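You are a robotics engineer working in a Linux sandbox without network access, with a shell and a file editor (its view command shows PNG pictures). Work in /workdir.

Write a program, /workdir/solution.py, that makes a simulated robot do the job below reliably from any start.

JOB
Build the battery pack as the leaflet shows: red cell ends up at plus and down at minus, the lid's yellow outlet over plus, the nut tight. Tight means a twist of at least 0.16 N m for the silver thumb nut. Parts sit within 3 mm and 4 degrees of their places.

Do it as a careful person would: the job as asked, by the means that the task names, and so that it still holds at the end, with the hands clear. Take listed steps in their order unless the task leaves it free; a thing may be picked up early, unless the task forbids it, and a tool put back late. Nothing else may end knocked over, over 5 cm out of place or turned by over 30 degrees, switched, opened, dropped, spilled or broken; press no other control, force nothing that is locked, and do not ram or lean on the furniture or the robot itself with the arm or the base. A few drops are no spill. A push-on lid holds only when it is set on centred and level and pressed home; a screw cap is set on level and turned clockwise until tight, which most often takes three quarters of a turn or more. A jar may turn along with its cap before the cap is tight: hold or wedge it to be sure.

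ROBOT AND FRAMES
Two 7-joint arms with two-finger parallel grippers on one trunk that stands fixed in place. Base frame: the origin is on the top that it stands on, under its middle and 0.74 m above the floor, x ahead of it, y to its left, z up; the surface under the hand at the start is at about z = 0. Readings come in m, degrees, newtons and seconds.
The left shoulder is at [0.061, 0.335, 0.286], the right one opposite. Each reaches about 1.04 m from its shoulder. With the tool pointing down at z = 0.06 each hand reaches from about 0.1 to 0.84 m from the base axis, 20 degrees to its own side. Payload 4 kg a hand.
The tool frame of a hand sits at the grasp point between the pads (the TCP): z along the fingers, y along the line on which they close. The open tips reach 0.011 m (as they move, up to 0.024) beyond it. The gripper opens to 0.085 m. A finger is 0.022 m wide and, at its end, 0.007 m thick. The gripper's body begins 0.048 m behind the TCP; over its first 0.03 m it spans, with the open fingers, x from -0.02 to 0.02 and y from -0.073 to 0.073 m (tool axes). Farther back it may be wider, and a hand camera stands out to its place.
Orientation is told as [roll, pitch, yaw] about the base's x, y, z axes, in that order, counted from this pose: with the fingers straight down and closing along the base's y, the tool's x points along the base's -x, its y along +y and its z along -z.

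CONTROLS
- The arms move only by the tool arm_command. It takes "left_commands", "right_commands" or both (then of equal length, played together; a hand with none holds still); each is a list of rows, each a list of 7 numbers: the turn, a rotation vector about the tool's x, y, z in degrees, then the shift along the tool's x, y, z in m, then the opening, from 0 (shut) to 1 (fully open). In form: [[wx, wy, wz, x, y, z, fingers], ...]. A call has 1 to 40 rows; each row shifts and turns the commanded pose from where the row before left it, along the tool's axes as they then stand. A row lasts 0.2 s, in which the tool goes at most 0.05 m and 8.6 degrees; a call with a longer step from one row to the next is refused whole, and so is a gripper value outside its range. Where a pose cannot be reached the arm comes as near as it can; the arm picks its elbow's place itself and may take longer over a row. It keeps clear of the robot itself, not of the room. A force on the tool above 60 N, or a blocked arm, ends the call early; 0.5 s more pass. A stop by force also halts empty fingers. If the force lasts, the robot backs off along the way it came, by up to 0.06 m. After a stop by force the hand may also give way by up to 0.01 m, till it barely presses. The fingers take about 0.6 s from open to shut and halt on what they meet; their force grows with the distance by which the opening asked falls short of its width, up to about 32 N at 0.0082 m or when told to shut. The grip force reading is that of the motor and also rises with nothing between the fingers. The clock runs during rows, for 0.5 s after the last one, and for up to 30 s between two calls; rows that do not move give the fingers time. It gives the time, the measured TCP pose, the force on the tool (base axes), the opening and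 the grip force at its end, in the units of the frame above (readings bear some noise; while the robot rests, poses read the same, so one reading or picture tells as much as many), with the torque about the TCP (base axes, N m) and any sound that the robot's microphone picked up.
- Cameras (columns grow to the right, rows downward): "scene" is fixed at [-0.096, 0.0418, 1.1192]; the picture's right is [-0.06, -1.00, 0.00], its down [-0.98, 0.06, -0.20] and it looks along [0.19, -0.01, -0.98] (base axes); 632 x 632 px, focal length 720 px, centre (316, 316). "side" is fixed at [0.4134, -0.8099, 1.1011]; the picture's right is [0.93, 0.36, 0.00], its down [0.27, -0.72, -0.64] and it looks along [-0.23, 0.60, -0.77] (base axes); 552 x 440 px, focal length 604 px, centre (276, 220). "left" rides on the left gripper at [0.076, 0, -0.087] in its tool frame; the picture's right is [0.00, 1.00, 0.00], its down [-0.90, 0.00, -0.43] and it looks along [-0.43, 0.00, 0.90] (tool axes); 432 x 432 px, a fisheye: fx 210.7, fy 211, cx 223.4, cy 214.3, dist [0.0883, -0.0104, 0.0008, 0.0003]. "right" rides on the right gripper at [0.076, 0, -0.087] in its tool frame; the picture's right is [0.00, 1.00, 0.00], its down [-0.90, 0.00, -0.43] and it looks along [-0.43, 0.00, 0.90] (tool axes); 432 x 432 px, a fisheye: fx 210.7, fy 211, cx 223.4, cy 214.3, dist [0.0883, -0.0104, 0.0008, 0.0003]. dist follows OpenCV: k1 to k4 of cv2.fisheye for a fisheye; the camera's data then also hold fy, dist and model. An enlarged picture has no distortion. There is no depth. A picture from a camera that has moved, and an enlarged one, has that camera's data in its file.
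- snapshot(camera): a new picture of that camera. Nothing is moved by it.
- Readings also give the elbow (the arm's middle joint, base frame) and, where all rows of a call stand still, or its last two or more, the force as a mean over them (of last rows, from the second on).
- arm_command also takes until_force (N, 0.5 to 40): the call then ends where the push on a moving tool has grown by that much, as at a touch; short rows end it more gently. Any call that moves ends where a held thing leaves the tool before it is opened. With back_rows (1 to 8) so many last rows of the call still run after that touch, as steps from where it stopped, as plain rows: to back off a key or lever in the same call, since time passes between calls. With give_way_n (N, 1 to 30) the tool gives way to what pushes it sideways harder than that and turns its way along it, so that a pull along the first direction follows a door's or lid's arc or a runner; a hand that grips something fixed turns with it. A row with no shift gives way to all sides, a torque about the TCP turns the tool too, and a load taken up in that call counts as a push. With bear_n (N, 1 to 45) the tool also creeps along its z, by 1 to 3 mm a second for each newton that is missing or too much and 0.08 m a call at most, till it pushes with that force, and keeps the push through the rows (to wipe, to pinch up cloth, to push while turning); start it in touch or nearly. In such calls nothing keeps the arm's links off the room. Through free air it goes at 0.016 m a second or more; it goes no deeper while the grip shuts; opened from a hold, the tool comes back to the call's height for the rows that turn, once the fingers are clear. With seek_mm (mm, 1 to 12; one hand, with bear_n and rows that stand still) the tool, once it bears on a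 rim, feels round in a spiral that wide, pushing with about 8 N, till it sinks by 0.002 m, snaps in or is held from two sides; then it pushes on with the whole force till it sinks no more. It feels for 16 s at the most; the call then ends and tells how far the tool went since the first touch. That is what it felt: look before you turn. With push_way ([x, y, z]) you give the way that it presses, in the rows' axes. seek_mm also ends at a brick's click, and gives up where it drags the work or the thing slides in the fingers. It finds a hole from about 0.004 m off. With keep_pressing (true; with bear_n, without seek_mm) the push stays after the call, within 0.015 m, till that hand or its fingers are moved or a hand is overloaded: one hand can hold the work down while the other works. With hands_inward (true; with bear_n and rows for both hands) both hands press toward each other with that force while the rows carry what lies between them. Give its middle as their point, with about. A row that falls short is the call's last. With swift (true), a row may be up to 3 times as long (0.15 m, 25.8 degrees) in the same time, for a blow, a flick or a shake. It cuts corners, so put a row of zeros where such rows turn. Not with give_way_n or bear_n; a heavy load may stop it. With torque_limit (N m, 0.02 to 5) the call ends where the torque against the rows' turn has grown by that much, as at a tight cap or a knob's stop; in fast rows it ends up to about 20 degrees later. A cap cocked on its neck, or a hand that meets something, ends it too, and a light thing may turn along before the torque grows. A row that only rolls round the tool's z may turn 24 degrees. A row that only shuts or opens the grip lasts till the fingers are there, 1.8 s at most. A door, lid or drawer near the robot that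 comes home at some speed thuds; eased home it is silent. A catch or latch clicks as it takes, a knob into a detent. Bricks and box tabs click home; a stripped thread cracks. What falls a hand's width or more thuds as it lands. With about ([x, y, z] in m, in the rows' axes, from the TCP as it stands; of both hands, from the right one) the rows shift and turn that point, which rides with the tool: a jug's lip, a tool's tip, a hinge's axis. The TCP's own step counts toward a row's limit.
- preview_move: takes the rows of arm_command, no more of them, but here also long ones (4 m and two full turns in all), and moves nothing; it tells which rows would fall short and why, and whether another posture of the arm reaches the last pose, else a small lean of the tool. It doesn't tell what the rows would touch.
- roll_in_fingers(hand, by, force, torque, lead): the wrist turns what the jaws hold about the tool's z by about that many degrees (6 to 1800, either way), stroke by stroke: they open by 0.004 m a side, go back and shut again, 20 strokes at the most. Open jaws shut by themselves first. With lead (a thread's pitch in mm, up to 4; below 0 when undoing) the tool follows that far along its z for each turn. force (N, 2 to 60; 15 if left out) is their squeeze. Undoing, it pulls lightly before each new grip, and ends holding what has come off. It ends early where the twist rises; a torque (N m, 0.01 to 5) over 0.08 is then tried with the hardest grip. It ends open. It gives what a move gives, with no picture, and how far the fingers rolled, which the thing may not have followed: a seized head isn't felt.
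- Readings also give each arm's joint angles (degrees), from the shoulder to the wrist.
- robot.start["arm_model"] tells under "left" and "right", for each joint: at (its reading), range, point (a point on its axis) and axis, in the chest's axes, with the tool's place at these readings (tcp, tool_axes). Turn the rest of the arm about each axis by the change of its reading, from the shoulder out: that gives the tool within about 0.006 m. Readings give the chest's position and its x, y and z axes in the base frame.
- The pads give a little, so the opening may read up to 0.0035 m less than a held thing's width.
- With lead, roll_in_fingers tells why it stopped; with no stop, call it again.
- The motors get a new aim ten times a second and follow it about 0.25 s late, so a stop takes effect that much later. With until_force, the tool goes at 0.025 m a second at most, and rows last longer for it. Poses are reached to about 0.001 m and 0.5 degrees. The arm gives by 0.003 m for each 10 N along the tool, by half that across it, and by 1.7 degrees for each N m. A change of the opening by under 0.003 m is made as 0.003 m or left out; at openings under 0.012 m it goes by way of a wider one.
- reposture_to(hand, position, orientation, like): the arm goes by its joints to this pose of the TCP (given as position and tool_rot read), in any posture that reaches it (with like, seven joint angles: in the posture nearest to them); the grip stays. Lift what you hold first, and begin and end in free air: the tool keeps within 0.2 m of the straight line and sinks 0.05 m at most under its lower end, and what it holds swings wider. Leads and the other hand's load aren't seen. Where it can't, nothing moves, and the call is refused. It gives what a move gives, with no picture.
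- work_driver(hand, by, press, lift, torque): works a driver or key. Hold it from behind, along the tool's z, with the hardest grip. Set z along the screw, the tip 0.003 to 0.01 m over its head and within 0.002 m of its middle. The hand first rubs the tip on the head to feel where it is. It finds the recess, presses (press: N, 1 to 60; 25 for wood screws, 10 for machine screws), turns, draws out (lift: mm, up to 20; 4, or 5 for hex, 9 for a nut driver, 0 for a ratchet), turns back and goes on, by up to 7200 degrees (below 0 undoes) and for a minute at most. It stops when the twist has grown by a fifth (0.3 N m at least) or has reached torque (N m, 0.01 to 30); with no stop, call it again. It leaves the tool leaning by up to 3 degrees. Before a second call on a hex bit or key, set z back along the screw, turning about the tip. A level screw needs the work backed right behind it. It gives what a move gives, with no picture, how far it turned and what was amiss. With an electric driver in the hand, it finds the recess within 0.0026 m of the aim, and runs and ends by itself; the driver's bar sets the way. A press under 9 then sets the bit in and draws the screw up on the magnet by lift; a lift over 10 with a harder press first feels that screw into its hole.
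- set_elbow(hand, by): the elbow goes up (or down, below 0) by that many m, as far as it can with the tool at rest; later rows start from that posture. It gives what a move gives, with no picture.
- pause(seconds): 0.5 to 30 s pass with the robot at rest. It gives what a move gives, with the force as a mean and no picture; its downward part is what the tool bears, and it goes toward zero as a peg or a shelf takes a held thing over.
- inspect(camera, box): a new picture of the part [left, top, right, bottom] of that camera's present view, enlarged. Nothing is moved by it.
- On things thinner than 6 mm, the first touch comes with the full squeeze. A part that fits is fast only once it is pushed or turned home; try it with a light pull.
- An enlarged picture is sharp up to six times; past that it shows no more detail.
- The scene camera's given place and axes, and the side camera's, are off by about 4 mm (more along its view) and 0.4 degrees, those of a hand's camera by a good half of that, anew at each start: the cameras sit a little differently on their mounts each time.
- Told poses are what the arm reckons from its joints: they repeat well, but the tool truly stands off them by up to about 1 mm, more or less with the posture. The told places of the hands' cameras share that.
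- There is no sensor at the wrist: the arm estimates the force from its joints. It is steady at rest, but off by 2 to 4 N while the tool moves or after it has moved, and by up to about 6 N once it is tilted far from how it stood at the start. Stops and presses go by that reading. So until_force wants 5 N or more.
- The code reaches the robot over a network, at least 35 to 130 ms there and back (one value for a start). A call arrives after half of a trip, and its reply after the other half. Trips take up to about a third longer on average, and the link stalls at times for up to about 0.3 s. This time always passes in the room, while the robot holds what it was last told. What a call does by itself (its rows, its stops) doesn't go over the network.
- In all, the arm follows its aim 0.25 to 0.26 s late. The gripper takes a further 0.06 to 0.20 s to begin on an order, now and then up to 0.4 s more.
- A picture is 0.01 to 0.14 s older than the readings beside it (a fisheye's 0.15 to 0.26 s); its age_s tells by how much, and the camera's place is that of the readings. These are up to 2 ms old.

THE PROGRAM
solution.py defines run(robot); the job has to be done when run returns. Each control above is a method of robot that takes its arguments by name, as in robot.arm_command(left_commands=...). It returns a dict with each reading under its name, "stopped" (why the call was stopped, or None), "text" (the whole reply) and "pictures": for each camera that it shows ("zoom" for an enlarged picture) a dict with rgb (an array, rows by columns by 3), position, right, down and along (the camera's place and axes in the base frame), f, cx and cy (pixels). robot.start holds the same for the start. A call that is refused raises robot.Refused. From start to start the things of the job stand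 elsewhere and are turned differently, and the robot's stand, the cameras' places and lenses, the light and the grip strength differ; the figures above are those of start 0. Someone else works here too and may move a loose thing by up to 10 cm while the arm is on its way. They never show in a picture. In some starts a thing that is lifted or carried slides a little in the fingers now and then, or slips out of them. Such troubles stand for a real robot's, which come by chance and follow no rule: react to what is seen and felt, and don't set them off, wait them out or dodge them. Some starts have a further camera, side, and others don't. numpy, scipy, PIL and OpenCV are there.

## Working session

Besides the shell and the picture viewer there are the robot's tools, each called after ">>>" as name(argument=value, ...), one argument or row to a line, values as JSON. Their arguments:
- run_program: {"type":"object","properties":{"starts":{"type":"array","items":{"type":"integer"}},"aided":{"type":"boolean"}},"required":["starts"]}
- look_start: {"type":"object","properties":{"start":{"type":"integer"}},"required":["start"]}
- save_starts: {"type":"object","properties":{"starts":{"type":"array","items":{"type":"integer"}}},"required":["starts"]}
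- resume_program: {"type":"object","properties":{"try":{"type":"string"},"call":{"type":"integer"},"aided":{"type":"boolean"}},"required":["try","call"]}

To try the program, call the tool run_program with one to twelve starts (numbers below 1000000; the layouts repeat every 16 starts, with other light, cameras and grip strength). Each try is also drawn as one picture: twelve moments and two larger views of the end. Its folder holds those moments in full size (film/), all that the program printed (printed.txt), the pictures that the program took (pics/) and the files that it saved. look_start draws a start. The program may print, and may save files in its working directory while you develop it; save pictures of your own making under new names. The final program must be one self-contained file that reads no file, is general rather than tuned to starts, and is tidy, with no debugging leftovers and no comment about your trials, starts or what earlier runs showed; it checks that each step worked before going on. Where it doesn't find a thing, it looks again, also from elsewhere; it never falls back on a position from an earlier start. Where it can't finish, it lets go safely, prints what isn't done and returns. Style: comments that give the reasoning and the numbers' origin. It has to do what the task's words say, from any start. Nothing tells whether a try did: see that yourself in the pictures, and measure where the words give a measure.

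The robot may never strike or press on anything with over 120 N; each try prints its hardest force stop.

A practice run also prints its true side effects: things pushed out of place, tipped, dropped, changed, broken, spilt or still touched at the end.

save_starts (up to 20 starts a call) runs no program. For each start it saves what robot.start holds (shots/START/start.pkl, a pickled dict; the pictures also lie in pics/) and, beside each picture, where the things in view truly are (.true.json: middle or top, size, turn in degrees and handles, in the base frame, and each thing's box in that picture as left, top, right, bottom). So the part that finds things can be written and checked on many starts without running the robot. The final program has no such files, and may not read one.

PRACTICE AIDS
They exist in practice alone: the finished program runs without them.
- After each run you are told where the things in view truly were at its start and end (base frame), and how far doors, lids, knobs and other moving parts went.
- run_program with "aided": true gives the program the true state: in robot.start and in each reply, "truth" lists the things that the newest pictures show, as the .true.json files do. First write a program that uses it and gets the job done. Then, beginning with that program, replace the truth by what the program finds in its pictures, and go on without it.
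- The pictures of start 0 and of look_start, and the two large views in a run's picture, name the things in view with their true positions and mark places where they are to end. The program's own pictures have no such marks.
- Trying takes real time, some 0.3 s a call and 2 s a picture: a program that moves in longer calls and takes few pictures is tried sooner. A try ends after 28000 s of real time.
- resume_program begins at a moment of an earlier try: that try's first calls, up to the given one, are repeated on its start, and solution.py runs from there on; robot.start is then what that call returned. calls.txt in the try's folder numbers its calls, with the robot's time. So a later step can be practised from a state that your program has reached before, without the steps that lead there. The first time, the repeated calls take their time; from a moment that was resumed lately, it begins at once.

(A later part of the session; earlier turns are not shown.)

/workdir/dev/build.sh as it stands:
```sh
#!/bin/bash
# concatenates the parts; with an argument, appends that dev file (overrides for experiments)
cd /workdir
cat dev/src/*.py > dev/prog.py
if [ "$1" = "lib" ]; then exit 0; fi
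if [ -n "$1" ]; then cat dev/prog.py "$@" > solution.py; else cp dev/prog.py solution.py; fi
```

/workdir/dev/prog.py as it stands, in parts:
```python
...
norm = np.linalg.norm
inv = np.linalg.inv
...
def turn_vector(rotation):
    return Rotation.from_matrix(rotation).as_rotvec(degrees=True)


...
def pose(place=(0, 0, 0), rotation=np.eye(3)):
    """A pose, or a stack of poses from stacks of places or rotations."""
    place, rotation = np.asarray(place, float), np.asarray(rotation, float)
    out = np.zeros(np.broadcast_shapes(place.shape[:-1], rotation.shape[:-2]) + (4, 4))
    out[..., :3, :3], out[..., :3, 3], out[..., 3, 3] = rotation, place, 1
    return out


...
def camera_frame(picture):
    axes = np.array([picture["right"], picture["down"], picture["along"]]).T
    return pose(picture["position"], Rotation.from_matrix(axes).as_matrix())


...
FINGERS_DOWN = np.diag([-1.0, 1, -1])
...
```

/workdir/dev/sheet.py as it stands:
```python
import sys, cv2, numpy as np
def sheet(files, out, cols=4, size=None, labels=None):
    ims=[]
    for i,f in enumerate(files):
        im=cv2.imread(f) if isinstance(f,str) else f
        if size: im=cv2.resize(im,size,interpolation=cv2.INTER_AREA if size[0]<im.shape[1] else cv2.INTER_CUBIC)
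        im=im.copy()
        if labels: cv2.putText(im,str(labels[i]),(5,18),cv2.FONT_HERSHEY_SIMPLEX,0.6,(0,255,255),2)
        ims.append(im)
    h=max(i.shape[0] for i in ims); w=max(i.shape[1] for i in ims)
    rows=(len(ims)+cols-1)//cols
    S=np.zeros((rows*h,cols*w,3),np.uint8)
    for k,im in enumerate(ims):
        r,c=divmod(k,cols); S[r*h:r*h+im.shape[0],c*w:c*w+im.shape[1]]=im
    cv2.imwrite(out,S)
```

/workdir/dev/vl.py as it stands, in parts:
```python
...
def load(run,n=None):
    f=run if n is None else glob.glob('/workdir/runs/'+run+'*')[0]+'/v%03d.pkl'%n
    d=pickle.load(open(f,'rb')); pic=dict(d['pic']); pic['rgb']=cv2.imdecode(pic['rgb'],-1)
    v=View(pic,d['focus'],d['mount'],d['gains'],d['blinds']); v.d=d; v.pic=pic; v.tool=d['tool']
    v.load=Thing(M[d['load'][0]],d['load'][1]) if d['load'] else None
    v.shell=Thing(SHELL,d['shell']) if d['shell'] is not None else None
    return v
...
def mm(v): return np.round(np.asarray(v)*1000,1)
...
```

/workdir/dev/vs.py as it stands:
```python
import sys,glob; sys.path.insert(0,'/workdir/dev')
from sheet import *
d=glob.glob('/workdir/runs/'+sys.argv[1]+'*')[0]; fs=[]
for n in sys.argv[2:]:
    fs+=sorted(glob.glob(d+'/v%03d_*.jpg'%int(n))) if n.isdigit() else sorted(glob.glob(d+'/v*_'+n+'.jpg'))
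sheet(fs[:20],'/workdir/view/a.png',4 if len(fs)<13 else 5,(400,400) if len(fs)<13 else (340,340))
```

```bash
cd /workdir; grep -E "STEP|PLAN|SETBACK|ADAPT|held|seat v|refined|turn_nut|no way|REFUSED|text:|calibrated|set_in|stop:" runs/038_start114/log.txt | cut -c1-230; echo; grep -E "STEP|PLAN|SETBACK|ADAPT|held|refined|turn_nut|no way|REFUSED|text:|calibrated|set_in" runs/038_start105/log.txt | cut -c1-200 | tail -32
```

```text
[  0.0 c0 r  0] STEP filled [] loose 
[ 19.1 c10 r 17] STEP filled [] loose s0.87(165,-212,5) l0.66(396,-214,7) c0.89(400,167,35) c0.87(370,113,35) c0.81(307,180,41) c0.80(306,43,41) n0.92(170,-1,10)
[ 55.7 c24 r 30] calibrated left shell m1.00 [299.2 -80.5  34. ] up[0. 0. 1.] b90.1 mount [ 1.5  0.6 -1.1] [0.28 0.14 0.01] gains [0.97 1.   1.01] lead [0.9, 0.0, 1.0, 0.0] | true [0.299, -0.08, 0.049] tilt 0 yaw -90.0
[ 55.7 c24 r 30] STEP filled [] loose s0.87(165,-212,5) l0.66(396,-214,7) c0.89(400,167,35) c0.87(370,113,35) c0.81(307,180,41) c0.80(306,43,41) n0.92(170,-1,10)
[ 96.9 c41 r 45] calibrated right shell m1.00 [299.2 -79.6  34. ] up[0. 0. 1.] b89.8 mount [-1.1 -0.8  2. ] [ 0.04 -0.16 -0.03] gains [0.99 1.   0.99] lead [0.0, 0.91, 0.0, 0.97] | true [0.299, -0.08, 0.049] tilt 0 yaw -90.0
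[ 96.9 c41 r 45] STEP filled [] loose s0.87(165,-212,5) l0.66(396,-214,7) c0.89(400,167,35) c0.87(370,113,35) c0.81(307,180,41) c0.80(306,43,41) n0.92(170,-1,10)
[107.6 c45 r 50]  refined v15 cell m0.79 [405.  170.6  35. ] up[0. 0. 1.] b64.7 | true [0.405, 0.17, 0.035] tilt 0 yaw -155.0
[107.6 c47 r 51] PLAN right cell left=0 pick yaw -130 lean 0 tw -6 z 62.3 -> [299.3 -37.6  43. ] yaw -90 lean 0 tw 39
[128.2 c60 r 58]  held v17 cell m0.65 d[-0.3  0.  -0. ] turn[ 0.  -0.1  0. ] [253.5 -19.1 142.6] | true [0.253, -0.019, 0.143] tilt 0 yaw -114.0
[131.1 c63 r 61]   stop: row 11 (right hand): the force 's line, as far alo [0.2996, -0.0382, 0.0693] F [-0.7, 1.9, 3.1] T [-0.12, -0.21, 0.06] w 0.0213
[136.1 c63 r 61]  set_in True off [ 0.3 -0.2 -0.6]
[143.4 c69 r 65]  seat v18 cell h=-0.4 m0.70 | true [0.299, -0.038, 0.043] tilt 0 yaw -114.0
[143.4 c69 r 65] STEP filled [0] loose s0.87(165,-212,5) l0.66(396,-214,7) c0.61(307,180,41) c0.80(306,43,41) n0.92(170,-1,10) c0.84(373,115,35)
[148.3 c72 r 68]  refined v19 cell m0.81 [374.1 115.5  35.1] up[0. 0. 1.] b60.9 | true [0.374, 0.115, 0.035] tilt 0 yaw -95.0
[148.3 c74 r 69] PLAN right cell left=0 pick yaw -119 lean 0 tw 6 z 62.4 -> [299.1 -97.1  43. ] yaw -90 lean 0 tw 46
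[167.8 c86 r 76]  held v21 cell m0.65 d[-0.2  0.2  0. ] turn[-0.4 -0.1  0. ] [ 280.4 -143.5  142.8] | true [0.28, -0.144, 0.143] tilt 0 yaw -66.0
[170.7 c89 r 78]   stop: row 11 (right hand): the force 's line, as far alo [0.299, -0.0973, 0.0699] F [-0.6, -0.7, 2.7] T [0.2, -0.07, 0.08] w 0.0213
[175.7 c89 r 78]  set_in True off [ 0.1  0.  -0.1]
[183.2 c95 r 81]  seat v22 cell h=-0.5 m0.42 | true [0.299, -0.098, 0.043] tilt 0 yaw -66.0
[183.2 c95 r 81] STEP filled [0, 2] loose s0.87(165,-212,5) l0.66(396,-214,7) c0.61(307,180,41) c0.60(306,43,41) n0.92(170,-1,10)
[188.5 c98 r 84]  refined v23 cell m0.69 [311.6 184.2  41. ] up[ 0.  0. -1.] b61.6 | true [0.311, 0.184, 0.041] tilt 180 yaw 89.0
[188.5 c100 r 84] PLAN right cell left=0 pick yaw -132 lean 0 tw -16 z 68.3 -> [299.2 -62.1  43. ] yaw -90 lean 0 tw 42
[201.2 c109 r 88]   stop: row 6 (right hand): the held thing left the tool;  [0.311, 0.1841, 0.1531] F [-1.7, 1.7, -2.4] T [-0.01, -0.32, -0.08] w 0.0
[202.7 c109 r 88] SETBACK the cell slipped out of the fingers
[211.3 c115 r 91]  seat v25 cell h=None m0.01 | true [0.299, -0.038, 0.043] tilt 0 yaw -115.0
[211.3 c115 r 91]  seat v25 cell h=None m0.00 | true [0.299, -0.098, 0.043] tilt 0 yaw -66.0
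[218.5 c120 r101] STEP filled [0, 2] loose l0.42(343,132,56) s0.87(164,-212,5) l0.66(395,-214,7) c0.81(306,180,41) c0.81(306,44,41) n0.92(170,-1,10)
[234.5 c125 r106]  refined v28 cell m0.69 [310.9 184.4  41. ] up[ 0.  0. -1.] b62.0 | true [0.31, 0.184, 0.041] tilt 180 yaw 77.0
[234.5 c127 r107] PLAN right cell left=0 pick yaw -150 lean 0 tw -34 z 68.3 -> [299.2 -62.1  43. ] yaw -90 lean 0 tw 42
[248.6 c136 r111]   stop: row 5 (right hand): the held thing left the tool;  [0.3109, 0.1839, 0.1491] F [-1.4, 0.1, 1.1] T [0.25, -0.28, 0.06] w 0.0
[250.2 c136 r111] SETBACK the cell slipped out of the fingers
[259.0 c142 r114]  seat v30 cell h=None m0.00 | true [0.299, -0.038, 0.043] tilt 0 yaw -115.0
[259.0 c142 r114]  seat v30 cell h=None m0.00 | true [0.299, -0.098, 0.043] tilt 0 yaw -66.0
[266.2 c147 r123] STEP filled [0, 2] loose l0.46(340,137,56) s0.87(164,-212,5) l0.66(396,-214,7) c0.81(306,180,41) c0.78(306,44,41) n0.92(170,-1,10)
[281.0 c152 r127]  refined v33 cell m0.71 [310.6 183.9  41. ] up[-0. -0. -1.] b-2.9 | true [0.31, 0.184, 0.041] tilt 180 yaw 85.0
[281.0 c154 r128] PLAN right cell left=0 pick yaw -86 lean 0 tw 30 z 68.3 -> [299.2 -62.1  43. ] yaw -90 lean 0 tw 42
[304.4 c166 r135]  held v35 cell m0.62 d[0.2 0.2 0.1] turn[ 0.3  0.2 -0. ] [253.4 -42.9 143. ] | true [0.253, -0.043, 0.143] tilt 180 yaw 80.0
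[307.4 c169 r138]   stop: row 11 (right hand): the force 's line, as far alo [0.299, -0.0624, 0.0697] F [-2.4, 1.0, 1.5] T [-0.02, -0.44, 0.09] w 0.0207
[312.4 c169 r138]  set_in True off [-0.  -0.3 -0.3]
[319.5 c175 r140]  seat v36 cell h=-0.1 m0.42 | true [0.299, -0.063, 0.043] tilt 180 yaw 80.0
[319.5 c175 r140] STEP filled [0, 1, 2] loose s0.87(164,-212,5) l0.66(396,-214,7) c0.78(306,44,41) n0.92(170,-1,10) l0.59(344,135,14)
[324.2 c178 r144]  refined v37 cell m0.62 [309.2  45.9  41. ] up[ 0.  0. -1.] b61.0 | true [0.309, 0.046, 0.041] tilt 180 yaw 89.0
[324.2 c180 r144] PLAN right cell left=0 pick yaw -143 lean 0 tw -20 z 68.3 -> [ 299.  -121.6   43. ] yaw -90 lean 0 tw 49
[346.1 c192 r152]  held v39 cell m0.65 d[-0.4  0.1  0.1] turn[ 0.3 -0.2 -0. ] [ 253.  -141.1  142.8] | true [0.253, -0.141, 0.143] tilt 180 yaw 143.0
[349.0 c195 r155]   stop: row 11 (right hand): the force 's line, as far alo [0.2985, -0.1213, 0.0699] F [-1.4, 0.2, 2.4] T [0.17, -0.31, 0.01] w 0.0207
[354.0 c195 r155]  set_in True off [-0.5 -0.2 -0.5]
[361.4 c201 r158]  seat v40 cell h=-0.0 m0.47 | true [0.298, -0.122, 0.043] tilt 180 yaw 143.0
[361.4 c201 r158] STEP filled [0, 1, 2, 3] loose s0.87(164,-212,5) l0.66(396,-214,7) n0.92(170,-1,10) l0.52(341,95,14)
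[378.2 c209 r163]  refined v41 spacer m0.94 [ 163.8 -211.7    5.6] up[0. 0. 1.] b-59.9 | true [0.163, -0.211, 0.006] tilt 0 yaw -60.0
[378.2 c211 r164] PLAN left spacer left=0 pick yaw 120 lean 0 tw 19 z 25.2 -> [299.2 -80.5  61.5] yaw 90 lean 0 tw -30
[398.9 c224 r170]  held v43 spacer m0.77 d[-0.1 -0.1 -0. ] turn[-0.   0.2  0. ] [253.3 -61.  113.5] | true [0.253, -0.06, 0.113] tilt 0 yaw -90.0
[402.0 c227 r172]   stop: row 7 (left hand): the force 's line, as far along [0.2988, -0.0803, 0.0807] F [-0.4, -0.2, 1.2] T [-0.06, 0.07, 0.23] w 0.028
[405.1 c227 r172]  set_in True off [-0.3 -0.  -0. ]
[412.0 c233 r175]  seat v44 spacer h=0.8 m0.61 | true [0.299, -0.08, 0.062] tilt 0 yaw -90.0
[412.0 c233 r175] STEP filled [0, 1, 2, 3, 4] loose l0.66(396,-214,7) n0.92(170,-1,10) l0.52(341,95,14)
[418.7 c236 r178]  refined v45 lid m0.57 [ 396.7 -216.6    6.9] up[0. 0. 1.] b173.0 | true [0.396, -0.216, 0.011] tilt 0 yaw -7.0
[418.7 c238 r178] PLAN left lid left=0 pick yaw 173 lean 0 tw 51 z 25.1 -> [299.2 -80.5  79. ] yaw 90 lean 0 tw -30
[441.7 c251 r186]  held v47 lid m0.43 d[-0.1 -0.3 -0.2] turn[ 0.  -0.2  0. ] [253.2 -61.4 115.4] | true [0.253, -0.061, 0.119] tilt 1 yaw -90.0
[444.9 c254 r188]   stop: row 5 (left hand): the force 's line, as far along [0.2988, -0.081, 0.0969] F [-0.7, -0.3, 1.2] T [-0.03, 0.11, 0.15] w 0.028
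[447.5 c254 r188]  set_in True off [-0.1 -0.2 -0.1]
[454.5 c260 r191]  seat v48 lid h=-0.2 m0.64 | true [0.299, -0.081, 0.083] tilt 0 yaw -90.0
[454.5 c260 r191] STEP filled [0, 1, 2, 3, 4, 5] loose n0.92(170,-1,10) l0.52(341,95,14)
[467.8 c266 r196]  refined v49 nut m0.93 [171.    0.   10.5] up[0. 0. 1.] b-77.0 | true [0.171, 0.001, 0.008] tilt 0 yaw 111.0
[467.8 c268 r196] PLAN left nut left=0 pick yaw 103 lean 0 tw -6 z 28.2 -> [299.2 -80.5 102.5] yaw -180 lean 0 tw 60
[495.8 c281 r205]  held v52 nut m0.80 d[-1.2  1.3 -0. ] turn[-0.1 -0.   0. ] [279.1 -36.1 118.2] | true [0.279, -0.035, 0.116] tilt 1 yaw -171.0
[498.9 c284 r207]   stop: row 3 (left hand): the force 's line, as far along [0.3008, -0.0797, 0.1186] F [0.2, 0.0, 1.0] T [-0.15, 0.12, 0.12] w 0.0244
[500.7 c284 r207]  set_in True off [ 0.6 -0.5 -1.4]
[513.6 c291 r215]  seat v53 nut h=6.0 m0.91 | true [0.299, -0.08, 0.099] tilt 0 yaw 41.0
[513.6 c291 r215] STEP filled [0, 1, 2, 3, 4, 5, 6] loose l0.52(341,95,14)

[223.2 c126 r103]  set_in True off [-0.4 -0.1 -0.2]
[230.8 c132 r106] STEP filled [0, 1, 2, 3] loose s0.94(270,-600,5) l0.80(363,-555,7) l0.40(273,-178,14) n0.85(169,-343,10)
[234.2 c135 r108]  refined v28 spacer m0.95 [ 262.1 -603.9    5.6] up[0. 0. 1.] b-104.6 | true [0.262, -0.603, 0.006] tilt 0 yaw -104.0
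[234.2 c137 r108] PLAN right spacer left=0 pick yaw 75 lean 6 tw -38 z 26.2 -> [ 249.6 -430.3   61.5] yaw 90 lean 6 tw -44
[245.6 c144 r112] SETBACK the spacer is no longer where it was
[260.0 c153 r119] STEP filled [0, 1, 2, 3] loose l0.40(273,-178,14) s0.98(206,-579,5) l0.77(363,-561,6) n0.95(179,-345,10)
[270.4 c157 r123]  refined v32 spacer m0.95 [ 196.9 -578.7    5.7] up[0. 0. 1.] b-103.4 | true [0.197, -0.578, 0.006] tilt 0 yaw -103.0
[270.4 c159 r123] PLAN right spacer left=0 pick yaw 77 lean 6 tw -28 z 26.2 -> [ 249.6 -430.3   61.5] yaw 90 lean 6 tw -44
[290.7 c172 r130]  held v34 spacer m0.82 d[-0.  -0.  -0.1] turn[ 0.  0. -0.] [ 295.7 -449.2  113.3] | true [0.296, -0.449, 0.113] tilt 0 yaw -90.0
[296.8 c175 r132]  set_in True off [ 0.1 -0.2  0.3]
[304.5 c181 r135] STEP filled [0, 1, 2, 3, 4] loose l0.40(273,-178,14) l0.77(363,-561,6) n0.95(179,-345,10)
[308.4 c184 r137]  refined v36 lid m0.74 [ 353.9 -559.4    7.1] up[0. 0. 1.] b64.1 | true [0.354, -0.559, 0.011] tilt 0 yaw -116.0
[308.4 c186 r137] PLAN right lid left=0 pick yaw 64 lean 0 tw -78 z 25.1 -> [ 249.6 -430.3   79. ] yaw 90 lean 0 tw -62
[328.1 c199 r143]  held v38 lid m0.45 d[ 1.3 -0.1  0.1] turn[-0.  -0.1  0. ] [ 295.7 -450.8  114.9] | true [0.295, -0.45, 0.119] tilt 0 yaw -90.0
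[328.1 c199 r144] ADAPTED right lid left=1 pick yaw 64 lean 0 tw -78 z 25.1 -> [ 349.6 -670.3    7. ] yaw 120 lean 0 tw -10
[339.5 c202 r148]  set_in True off [-0.  -0.3 -0. ]
[341.0 c203 r149] STEP filled [0, 1, 2, 3, 4] loose l0.40(273,-178,14) n0.95(179,-345,10) l1.00(349,-670,6)
[347.4 c208 r152]  refined v39 lid m0.69 [ 349.5 -670.4    7.1] up[0. 0. 1.] b120.0 | true [0.349, -0.67, 0.011] tilt 0 yaw -60.0
[347.4 c210 r152] PLAN right lid left=0 pick yaw 120 lean 0 tw -10 z 25.1 -> [ 249.6 -430.3   79. ] yaw 90 lean 0 tw -62
[369.1 c223 r159]  held v41 lid m0.41 d[-0.   0.1  0.1] turn[-0.   0.1  0. ] [ 295.6 -449.5  115.1] | true [0.295, -0.449, 0.119] tilt 1 yaw -90.0
[374.5 c226 r161]  set_in True off [ 0.1 -0.2 -0.2]
[381.3 c232 r164] STEP filled [0, 1, 2, 3, 4, 5] loose l0.40(273,-178,14) n0.95(179,-345,10)
[402.2 c238 r170]  refined v43 nut m0.89 [ 170.8 -343.1   10.5] up[0. 0. 1.] b32.1 | true [0.17, -0.343, 0.008] tilt 0 yaw 147.0
[402.2 c240 r170] PLAN right nut left=1 pick yaw -118 lean 35 tw -6 z 27.3 -> [ 349.6 -670.3   10.5] yaw 120 lean 35 tw -6
[444.4 c256 r182]  held v46 nut m0.60 d[-1.7  0.1  2.7] turn[-0.  -0.2  0. ] [ 329.  -714.3  117.4] | true [0.33, -0.716, 0.116] tilt 0 yaw 25.0
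[459.4 c259 r194]  set_in True off [ 0.3  0.1 -1.2]
[461.0 c260 r194] STEP filled [0, 1, 2, 3, 4, 5] loose l0.40(273,-178,14) n1.00(349,-670,9)
[481.0 c269 r201]  refined v47 nut m0.95 [ 351.7 -673.1   10.6] up[0. 0. 1.] b-83.8 | true [0.352, -0.672, 0.008] tilt 0 yaw 25.0
[481.0 c271 r202] PLAN right nut left=0 pick yaw 126 lean 0 tw -4 z 28.2 -> [ 249.6 -430.3  102.5] yaw -150 lean 0 tw 58
[509.4 c284 r212]  held v50 nut m0.87 d[-0.2  0.3 -0. ] turn[-0. -0.  0.] [ 230.6 -476.7  118.2] | true [0.23, -0.476, 0.116] tilt 0 yaw 108.0
[514.3 c287 r215]  set_in True off [ 0.1 -0.1 -0.6]
[526.4 c294 r222] STEP filled [0, 1, 2, 3, 4, 5, 6] loose l0.40(273,-178,14)
```

```bash
cd /workdir; cat dev/vl.py; python3 dev/vs.py 038_start114 52; grep -h "held v.* nut" runs/*/log.txt | cut -c1-150 | tail -50
```

```text
import sys,glob,pickle,time,re; sys.path.insert(0,'/workdir/dev')
from prog import *
from sheet import sheet
np.set_printoptions(suppress=True, linewidth=200)
M={m.name:m for m in (CELL,SPACER,LID,NUT,SHELL,RACK)}
NAMES={'cell':'green cell','spacer':'blue cell spacer','lid':'black contact lid','nut':'silver thumb nut','shell':'white pack shell','rack':'wooden cell rack','leaflet':'leaflet'}
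def load(run,n=None):
    f=run if n is None else glob.glob('/workdir/runs/'+run+'*')[0]+'/v%03d.pkl'%n
    d=pickle.load(open(f,'rb')); pic=dict(d['pic']); pic['rgb']=cv2.imdecode(pic['rgb'],-1)
    v=View(pic,d['focus'],d['mount'],d['gains'],d['blinds']); v.d=d; v.pic=pic; v.tool=d['tool']
    v.load=Thing(M[d['load'][0]],d['load'][1]) if d['load'] else None
    v.shell=Thing(SHELL,d['shell']) if d['shell'] is not None else None
    return v
def img(v,k=1,mask=True):
    im=np.clip(v.rgb,0,255).astype(np.uint8)[:,:,::-1].copy()
    if mask: im[v.shown==0]=im[v.shown==0]//4*3+np.uint8([0,0,30])
    return cv2.resize(im,None,fx=k,fy=k,interpolation=cv2.INTER_CUBIC)
def draw(im,view,t,col=(0,255,255),k=1,label=True):
    at=facing(t.model,t.pose,view.eye); e=t.model.edges
    P=carried(at,e[:,:3]); tw=view.eye-P
    vis=(np.maximum(*[(e[:,i:i+3]@at[:3,:3].T*tw).sum(1) for i in(6,9)])>0)&(P[:,2]>t.floor)
    for u,v in np.clip(view.project(P[vis]),-99,9999): cv2.circle(im,(int(round((u+.5)*k-.5)),int(round((v+.5)*k-.5))),1,col,-1)
    u,v=view.project(t.place)[0]*k
    if label: cv2.putText(im,'%s %.2f'%(t.model.name[:2],view.match(t)),(int(np.clip(u,0,im.shape[1]-70))+8,int(np.clip(v,15,im.shape[0]))),cv2.FONT_HERSHEY_SIMPLEX,.5,(255,0,255),2)
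    return im
def mm(v): return np.round(np.asarray(v)*1000,1)
def true(v,t):
    c=[q for q in v.d['truth'] or [] if q['name']==NAMES[t.model.name]]
    return min(c,key=lambda q:norm(q['centre']-t.place)) if c else None
[366.2 c223 r166]  held v40 nut m0.85 d[-0.2  0.5 -0.1] turn[-0.  -0.1  0. ] [ 278.6 -484.2  118.6] | true [0.279, -0.484, 0.116] tilt 0 yaw 58.0
[362.7 c212 r149]  held v41 nut m0.86 d[-0.5 -0.8 -0.2] turn[-0.1 -0.2  0. ] [279.6  67.7 118.4] | true [0.28, 0.067, 0.117] tilt 1 yaw 65.0
[500.4 c290 r221]  held v55 nut m0.82 d[-0.5  0.4 -0. ] turn[ 0.1 -0.1  0. ] [345.7  39.6 118.2] | true [0.345, 0.039, 0.116] tilt 1 yaw 31.0
[408.4 c239 r181]  held v45 nut m0.77 d[ 0.8 -0.2  0. ] turn[ 0.1 -0.   0. ] [343.7  40.2 118.3] | true [0.344, 0.04, 0.116] tilt 2 yaw 45.0
[551.7 c289 r182]  held v14 nut m0.78 d[-0.3  0.2 -0.1] turn[ 0.  -0.1  0. ] [295.9 -10.5 118.4] | true [0.295, -0.011, 0.117] tilt 0 yaw -16.0
[677.4 c371 r314]  held v64 nut m0.66 d[-2.  -0.3 -0.1] turn[-0.1 -0.1  0. ] [ 286.6 -773.7  119.3] | true [0.289, -0.778, 0.12] tilt 1 yaw -15.0
[886.6 c483 r408]  held v85 nut m0.69 d[ 0.5 -0.1  0.1] turn[ 0.1  0.1 -0. ] [ 314.5 -808.9  118.7] | true [0.315, -0.809, 0.116] tilt 1 yaw 130.0
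[990.2 c540 r457]  held v94 nut m0.86 d[-0.5 -0.3 -0.1] turn[-0.1 -0.1  0. ] [ 228.8 -483.5  118.5] | true [0.23, -0.484, 0.117] tilt 1 yaw 62.0
[557.5 c320 r262]  held v58 nut m0.50 d[-2.4  0.1  5.4] turn[ 0. -1.  0.] [ 177.3 -533.3  112.9] | true [0.177, -0.533, 0.116] tilt 180 yaw 32.0
[696.4 c395 r318]  held v72 nut m0.46 d[-0.7 -0.1  5.7] turn[ 0.  -0.9  0. ] [ 179.5 -533.7  112.4] | true [0.18, -0.534, 0.116] tilt 180 yaw -45.0
[757.6 c430 r346]  held v78 nut m0.48 d[-0.6  0.2  6.2] turn[ 0. -1.  0.] [ 178.8 -533.3  112. ] | true [0.179, -0.533, 0.116] tilt 180 yaw 72.0
[892.6 c505 r401]  held v92 nut m0.51 d[-0.4  0.1  6.2] turn[-0.  -0.9  0. ] [ 179.3 -533.2  112.2] | true [0.18, -0.533, 0.116] tilt 180 yaw -154.0
[953.5 c540 r432]  held v98 nut m0.48 d[-1.9  0.   5.6] turn[ 0.1 -0.3  0. ] [ 177.9 -533.4  113.5] | true [0.178, -0.534, 0.117] tilt 180 yaw -41.0
[1012.4 c575 r458]  held v104 nut m0.47 d[-0.2  0.4  5.7] turn[ 0.  -0.5  0. ] [ 179.6 -533.5  112.6] | true [0.18, -0.534, 0.116] tilt 180 yaw 89.0
[1077.6 c610 r485]  held v110 nut m0.48 d[-0.1  0.1  6.3] turn[ 0.  -0.8  0. ] [ 179.5 -533.3  111.8] | true [0.18, -0.533, 0.116] tilt 180 yaw 24.0
[1138.8 c645 r510]  held v116 nut m0.50 d[-1.  -0.1  6. ] turn[ 0.  -0.9  0. ] [ 178.9 -533.2  112.3] | true [0.179, -0.533, 0.116] tilt 180 yaw 139.0
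[1236.9 c700 r549]  held v126 nut m0.49 d[-0.8  0.2  5.8] turn[-0. -1.  0.] [ 179.1 -533.3  112.6] | true [0.179, -0.533, 0.116] tilt 180 yaw -93.0
[1183.6 c613 r559]  held v104 nut m0.77 d[-2.2  0.1 -0. ] turn[ 0. -0. -0.] [ 363.7 -737.8  119. ] | true [0.366, -0.741, 0.119] tilt 0 yaw -165.0
[1282.5 c664 r604]  held v111 nut m0.45 d[ 0.6 -0.1  5.4] turn[-0.  -0.1  0. ] [ 179.4 -534.1  112.6] | true [0.179, -0.534, 0.116] tilt 179 yaw 166.0
[1392.8 c718 r650]  held v123 nut m0.51 d[ 0.2 -0.2  5.7] turn[-0.  -0.2  0. ] [ 179.  -533.5  112.6] | true [0.18, -0.534, 0.116] tilt 180 yaw 116.0
[1457.2 c753 r676]  held v129 nut m0.52 d[0.8 0.  4.6] turn[0.  4.7 0. ] [ 179.7 -534.1  113.9] | true [0.179, -0.534, 0.116] tilt 180 yaw 66.0
[1770.1 c730 r870]  held v175 nut m0.80 d[-0.  -0.4  0.1] turn[-0.   0.1  0. ] [ 329.8 -183.6  118.3] | true [0.33, -0.184, 0.116] tilt 1 yaw 25.0
[1823.3 c754 r891]  held v178 nut m0.83 d[-0.1 -0.2  0. ] turn[0.1 0.  0. ] [268.9  16.5 118.2] | true [0.268, 0.016, 0.116] tilt 1 yaw -176.0
[368.8 c233 r154]  held v42 nut m0.75 d[-0.4 -0.2  0.1] turn[-0.   0.2  0. ] [ 288.3 -776.2  118.2] | true [0.289, -0.777, 0.116] tilt 1 yaw -63.0
[429.0 c260 r179]  held v46 nut m0.71 d[-0.5 -0.1  0. ] turn[-0.2 -0.   0. ] [ 228.7 -484.4  118.3] | true [0.23, -0.484, 0.116] tilt 1 yaw 31.0
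[613.4 c354 r295]  held v70 nut m0.73 d[-1.6  0.  -0.1] turn[-0.1 -0.1  0. ] [ 363.7 -737.6  118.4] | true [0.365, -0.738, 0.116] tilt 1 yaw -163.0
[670.4 c381 r319]  held v74 nut m0.88 d[-0.6 -0.4 -0.1] turn[-0.  -0.1  0. ] [ 179.1 -534.1  118.4] | true [0.18, -0.534, 0.116] tilt 0 yaw -113.0
[633.6 c331 r232]  held v11 nut m0.85 d[-0.1  0.   0. ] turn[0.1 0.  0. ] [295.5 -10.3 118.7] | true [0.295, -0.01, 0.117] tilt 1 yaw -16.0
[593.2 c329 r243]  held v4 nut m0.46 d[ 0.  0. -0.] turn[-0.   0.1  0. ] [ 298.1 -713.3  125.3] | true [0.298, -0.711, 0.125] tilt 90 yaw 0.0
[679.3 c371 r287]  held v10 nut m0.70 d[0.3 0.3 0. ] turn[0. 0. 0.] [ 259.4 -806.2  118.9] | true [0.259, -0.806, 0.116] tilt 0 yaw 14.0
[851.8 c451 r375]  held v21 nut m0.77 d[-0.1 -0.  -0. ] turn[0.  0.  0.1] [ 265.  -780.1  118.5] | true [0.264, -0.78, 0.116] tilt 0 yaw 47.0
[1232.2 c639 r553]  held v47 nut m0.49 d[-0.3  0.1  0. ] turn[ 0.1  0.  -0. ] [ 212.4 -780.4  123. ] | true [0.21, -0.779, 0.123] tilt 90 yaw -120.0
[1324.4 c682 r594]  held v53 nut m0.76 d[0.6 0.  0. ] turn[ 0.  -0.1  0. ] [ 200.2 -733.7  119.1] | true [0.2, -0.734, 0.116] tilt 1 yaw -135.0
[1572.3 c804 r712]  held v71 nut m0.68 d[0.6 0.3 0. ] turn[ 0. -0.  0.] [ 264.9 -840.9  118.7] | true [0.265, -0.841, 0.116] tilt 0 yaw 16.0
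[1919.9 c963 r877]  held v96 nut m0.38 d[-2.1  0.3  2.3] turn[-0. -1.  0.] [ 251.  -763.6  118.2] | true [0.252, -0.761, 0.116] tilt 0 yaw -75.0
[2227.2 c1116 r1020]  held v117 nut m0.73 d[ 0.4  0.1 -0.1] turn[0. 0. 0.] [ 300.  -793.4  118.5] | true [0.3, -0.793, 0.116] tilt 1 yaw -180.0
[2320.7 c1151 r1062]  held v121 nut m0.81 d[-0.2  0.1 -0.1] turn[-0.1 -0.3  0. ] [ 180.  -533.8  118.5] | true [0.18, -0.534, 0.116] tilt 1 yaw 75.0
[521.1 c299 r284]  held v53 nut m0.66 d[-0.5  0.   0. ] turn[-0. -0.  0.] [ 287.3 -775.1  118.6] | true [0.288, -0.776, 0.117] tilt 0 yaw -70.0
[741.4 c408 r397]  held v72 nut m0.63 d[ 0.5 -0.4  0.1] turn[-0.   2.3 -0. ] [ 222.1 -750.2  119. ] | true [0.222, -0.751, 0.116] tilt 4 yaw 66.0
[801.7 c437 r428]  held v76 nut m0.84 d[ 0.3 -0.  -7.2] turn[ 0.  -0.2  0. ] [ 229.4 -482.8  125.8] | true [0.23, -0.483, 0.124] tilt 0 yaw 165.0
[562.3 c318 r305]  held v53 nut m0.62 d[-4.1  0.   3.5] turn[-0.  -0.7  0. ] [ 441.  -615.2  118. ] | true [0.444, -0.618, 0.116] tilt 1 yaw 33.0
[676.3 c374 r363]  held v62 nut m0.87 d[-0.2  0.1 -0.1] turn[-0.1 -0.1  0. ] [ 230.4 -476.7  118. ] | true [0.231, -0.475, 0.117] tilt 1 yaw 145.0
[910.5 c518 r516]  held v88 nut m0.78 d[-0.3 -0.2  0. ] turn[-0.  -0.1  0. ] [ 364.5 -738.9  118.3] | true [0.365, -0.739, 0.116] tilt 0 yaw -163.0
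[1334.3 c728 r728]  held v132 nut m0.36 d[0.5 0.2 0.1] turn[ 0. -0.  0.] [ 192.2 -741.7  124.8] | true [0.194, -0.743, 0.124] tilt 90 yaw -150.0
[1410.7 c765 r767]  held v138 nut m0.47 d[-2.1 -0.   3.6] turn[-0. -1.  0.] [ 213.9 -731.5  117.7] | true [0.217, -0.734, 0.115] tilt 0 yaw -134.0
[977.5 c515 r534]  held v95 nut m0.81 d[-0.2  0.   0.1] turn[-0.   0.1  0. ] [ 348.3 -163.6  118.3] | true [0.348, -0.163, 0.116] tilt 1 yaw -165.0
[1046.7 c542 r577]  held v99 nut m0.87 d[0.8 0.1 0. ] turn[-0.  0.  0.] [295.4 -10.5 118.6] | true [0.295, -0.011, 0.116] tilt 0 yaw -7.0
[444.4 c256 r182]  held v46 nut m0.60 d[-1.7  0.1  2.7] turn[-0.  -0.2  0. ] [ 329.  -714.3  117.4] | true [0.33, -0.716, 0.116] tilt 0 yaw 25.0
[509.4 c284 r212]  held v50 nut m0.87 d[-0.2  0.3 -0. ] turn[-0. -0.  0.] [ 230.6 -476.7  118.2] | true [0.23, -0.476, 0.116] tilt 0 yaw 108.0
[495.8 c281 r205]  held v52 nut m0.80 d[-1.2  1.3 -0. ] turn[-0.1 -0.   0. ] [279.1 -36.1 118.2] | true [0.279, -0.035, 0.116] tilt 1 yaw -171.0
```

View /workdir/view/a.png

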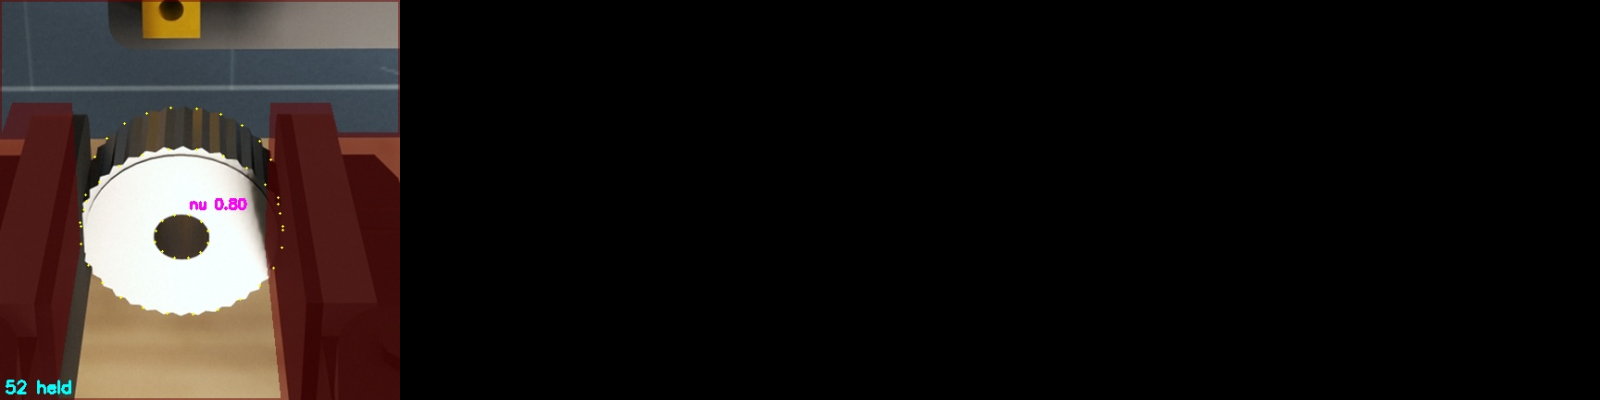

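```bash
cd /workdir; cat > dev/w1.py <<'E'
from vl import *
import os
rows=[]
for run in sorted(glob.glob('/workdir/runs/03[1-9]_*')):
    if not os.path.exists(run+'/start0.pkl'): continue
    st=pickle.load(open(run+'/start0.pkl','rb'))
    fr={}
    for s in ('left','right'):
        R=Rotation.from_euler('xyz',st[s+'_tool_rot'],degrees=True).as_matrix()@FINGERS_DOWN
        fr[s]=inv(pose(st[s+'_position'],R))@camera_frame(st['pictures'][s])
    for f in sorted(glob.glob(run+'/v???.pkl')):
        d=pickle.load(open(f,'rb'))
        if d['tool'] is None: continue
        t=camera_frame(d['pic'])@inv(fr[d['camera']])
        e=inv(d['tool'])@t
        rows.append((norm(e[:3,3]),f[14:],d['camera'],mm(e[:3,3]),np.round(turn_vector(e[:3,:3]),2),d['load'] and d['load'][0],d['pic'].get('age_s')))
rows.sort(key=lambda r:-r[0])
print(len(rows), np.percentile([r[0]*1000 for r in rows],[50,90,99]))
for r in rows[:15]: print(r[1:])
print([r[1:] for r in rows if '038_start114/v052' in r[1]])
E
dev/build.sh lib; cd dev; python3 w1.py
```

```text
381 [0.4911811  1.05012266 2.02358036]
('033_start42/v080.pkl', 'left', array([ 2.1, -0. , -0.6]), array([ 0.06, -0.05,  0.07]), None, 0.167)
('038_start114/v052.pkl', 'left', array([0.7, 2. , 0.1]), array([ 0.09,  0.11, -0.02]), 'nut', 0.176)
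('038_start114/v045.pkl', 'left', array([0.5, 2. , 0.4]), array([ 0.08,  0.09, -0.03]), None, 0.163)
('033_start42/v009.pkl', 'left', array([ 2. , -0.3, -0.5]), array([ 0.04, -0.04, -0.  ]), None, 0.159)
('033_start42/v081.pkl', 'left', array([ 1.8, -0.6, -0.7]), array([-0.03, -0.06,  0.02]), None, 0.154)
('038_start114/v042.pkl', 'left', array([1.5, 1.3, 0.4]), array([0.09, 0.02, 0.05]), None, 0.152)
('038_start114/v046.pkl', 'left', array([0.7, 1.8, 0.2]), array([ 0.09,  0.08, -0.03]), None, 0.171)
('038_start114/v050.pkl', 'left', array([-0. ,  1.7,  0.2]), array([0.06, 0.08, 0.05]), None, 0.16)
('033_start42/v079.pkl', 'left', array([ 1.7, -0.1, -0.3]), array([ 0.04, -0.07,  0.04]), None, 0.169)
('033_start42/v083.pkl', 'left', array([ 1.4, -0.8, -0.5]), array([-0.08, -0.1 ,  0.08]), None, 0.167)
('033_start42/v057.pkl', 'left', array([ 1. , -1.3, -0.4]), array([-0.06, -0.01,  0.05]), None, 0.179)
('033_start42/v074.pkl', 'left', array([ 1.3, -0.9, -0.5]), array([-0.07, -0.11,  0.07]), 'spacer', 0.181)
('038_start114/v009.pkl', 'left', array([0.6, 1.5, 0.1]), array([0.09, 0.06, 0.01]), None, 0.164)
('033_start42/v046.pkl', 'left', array([ 1.1, -1. , -0.7]), array([-0.03, -0.06,  0.05]), None, 0.165)
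('033_start42/v084.pkl', 'left', array([ 1.3, -0.8, -0.5]), array([-0.04, -0.09,  0.05]), None, 0.174)
[('038_start114/v052.pkl', 'left', array([0.7, 2. , 0.1]), array([ 0.09,  0.11, -0.02]), 'nut', 0.176)]
```

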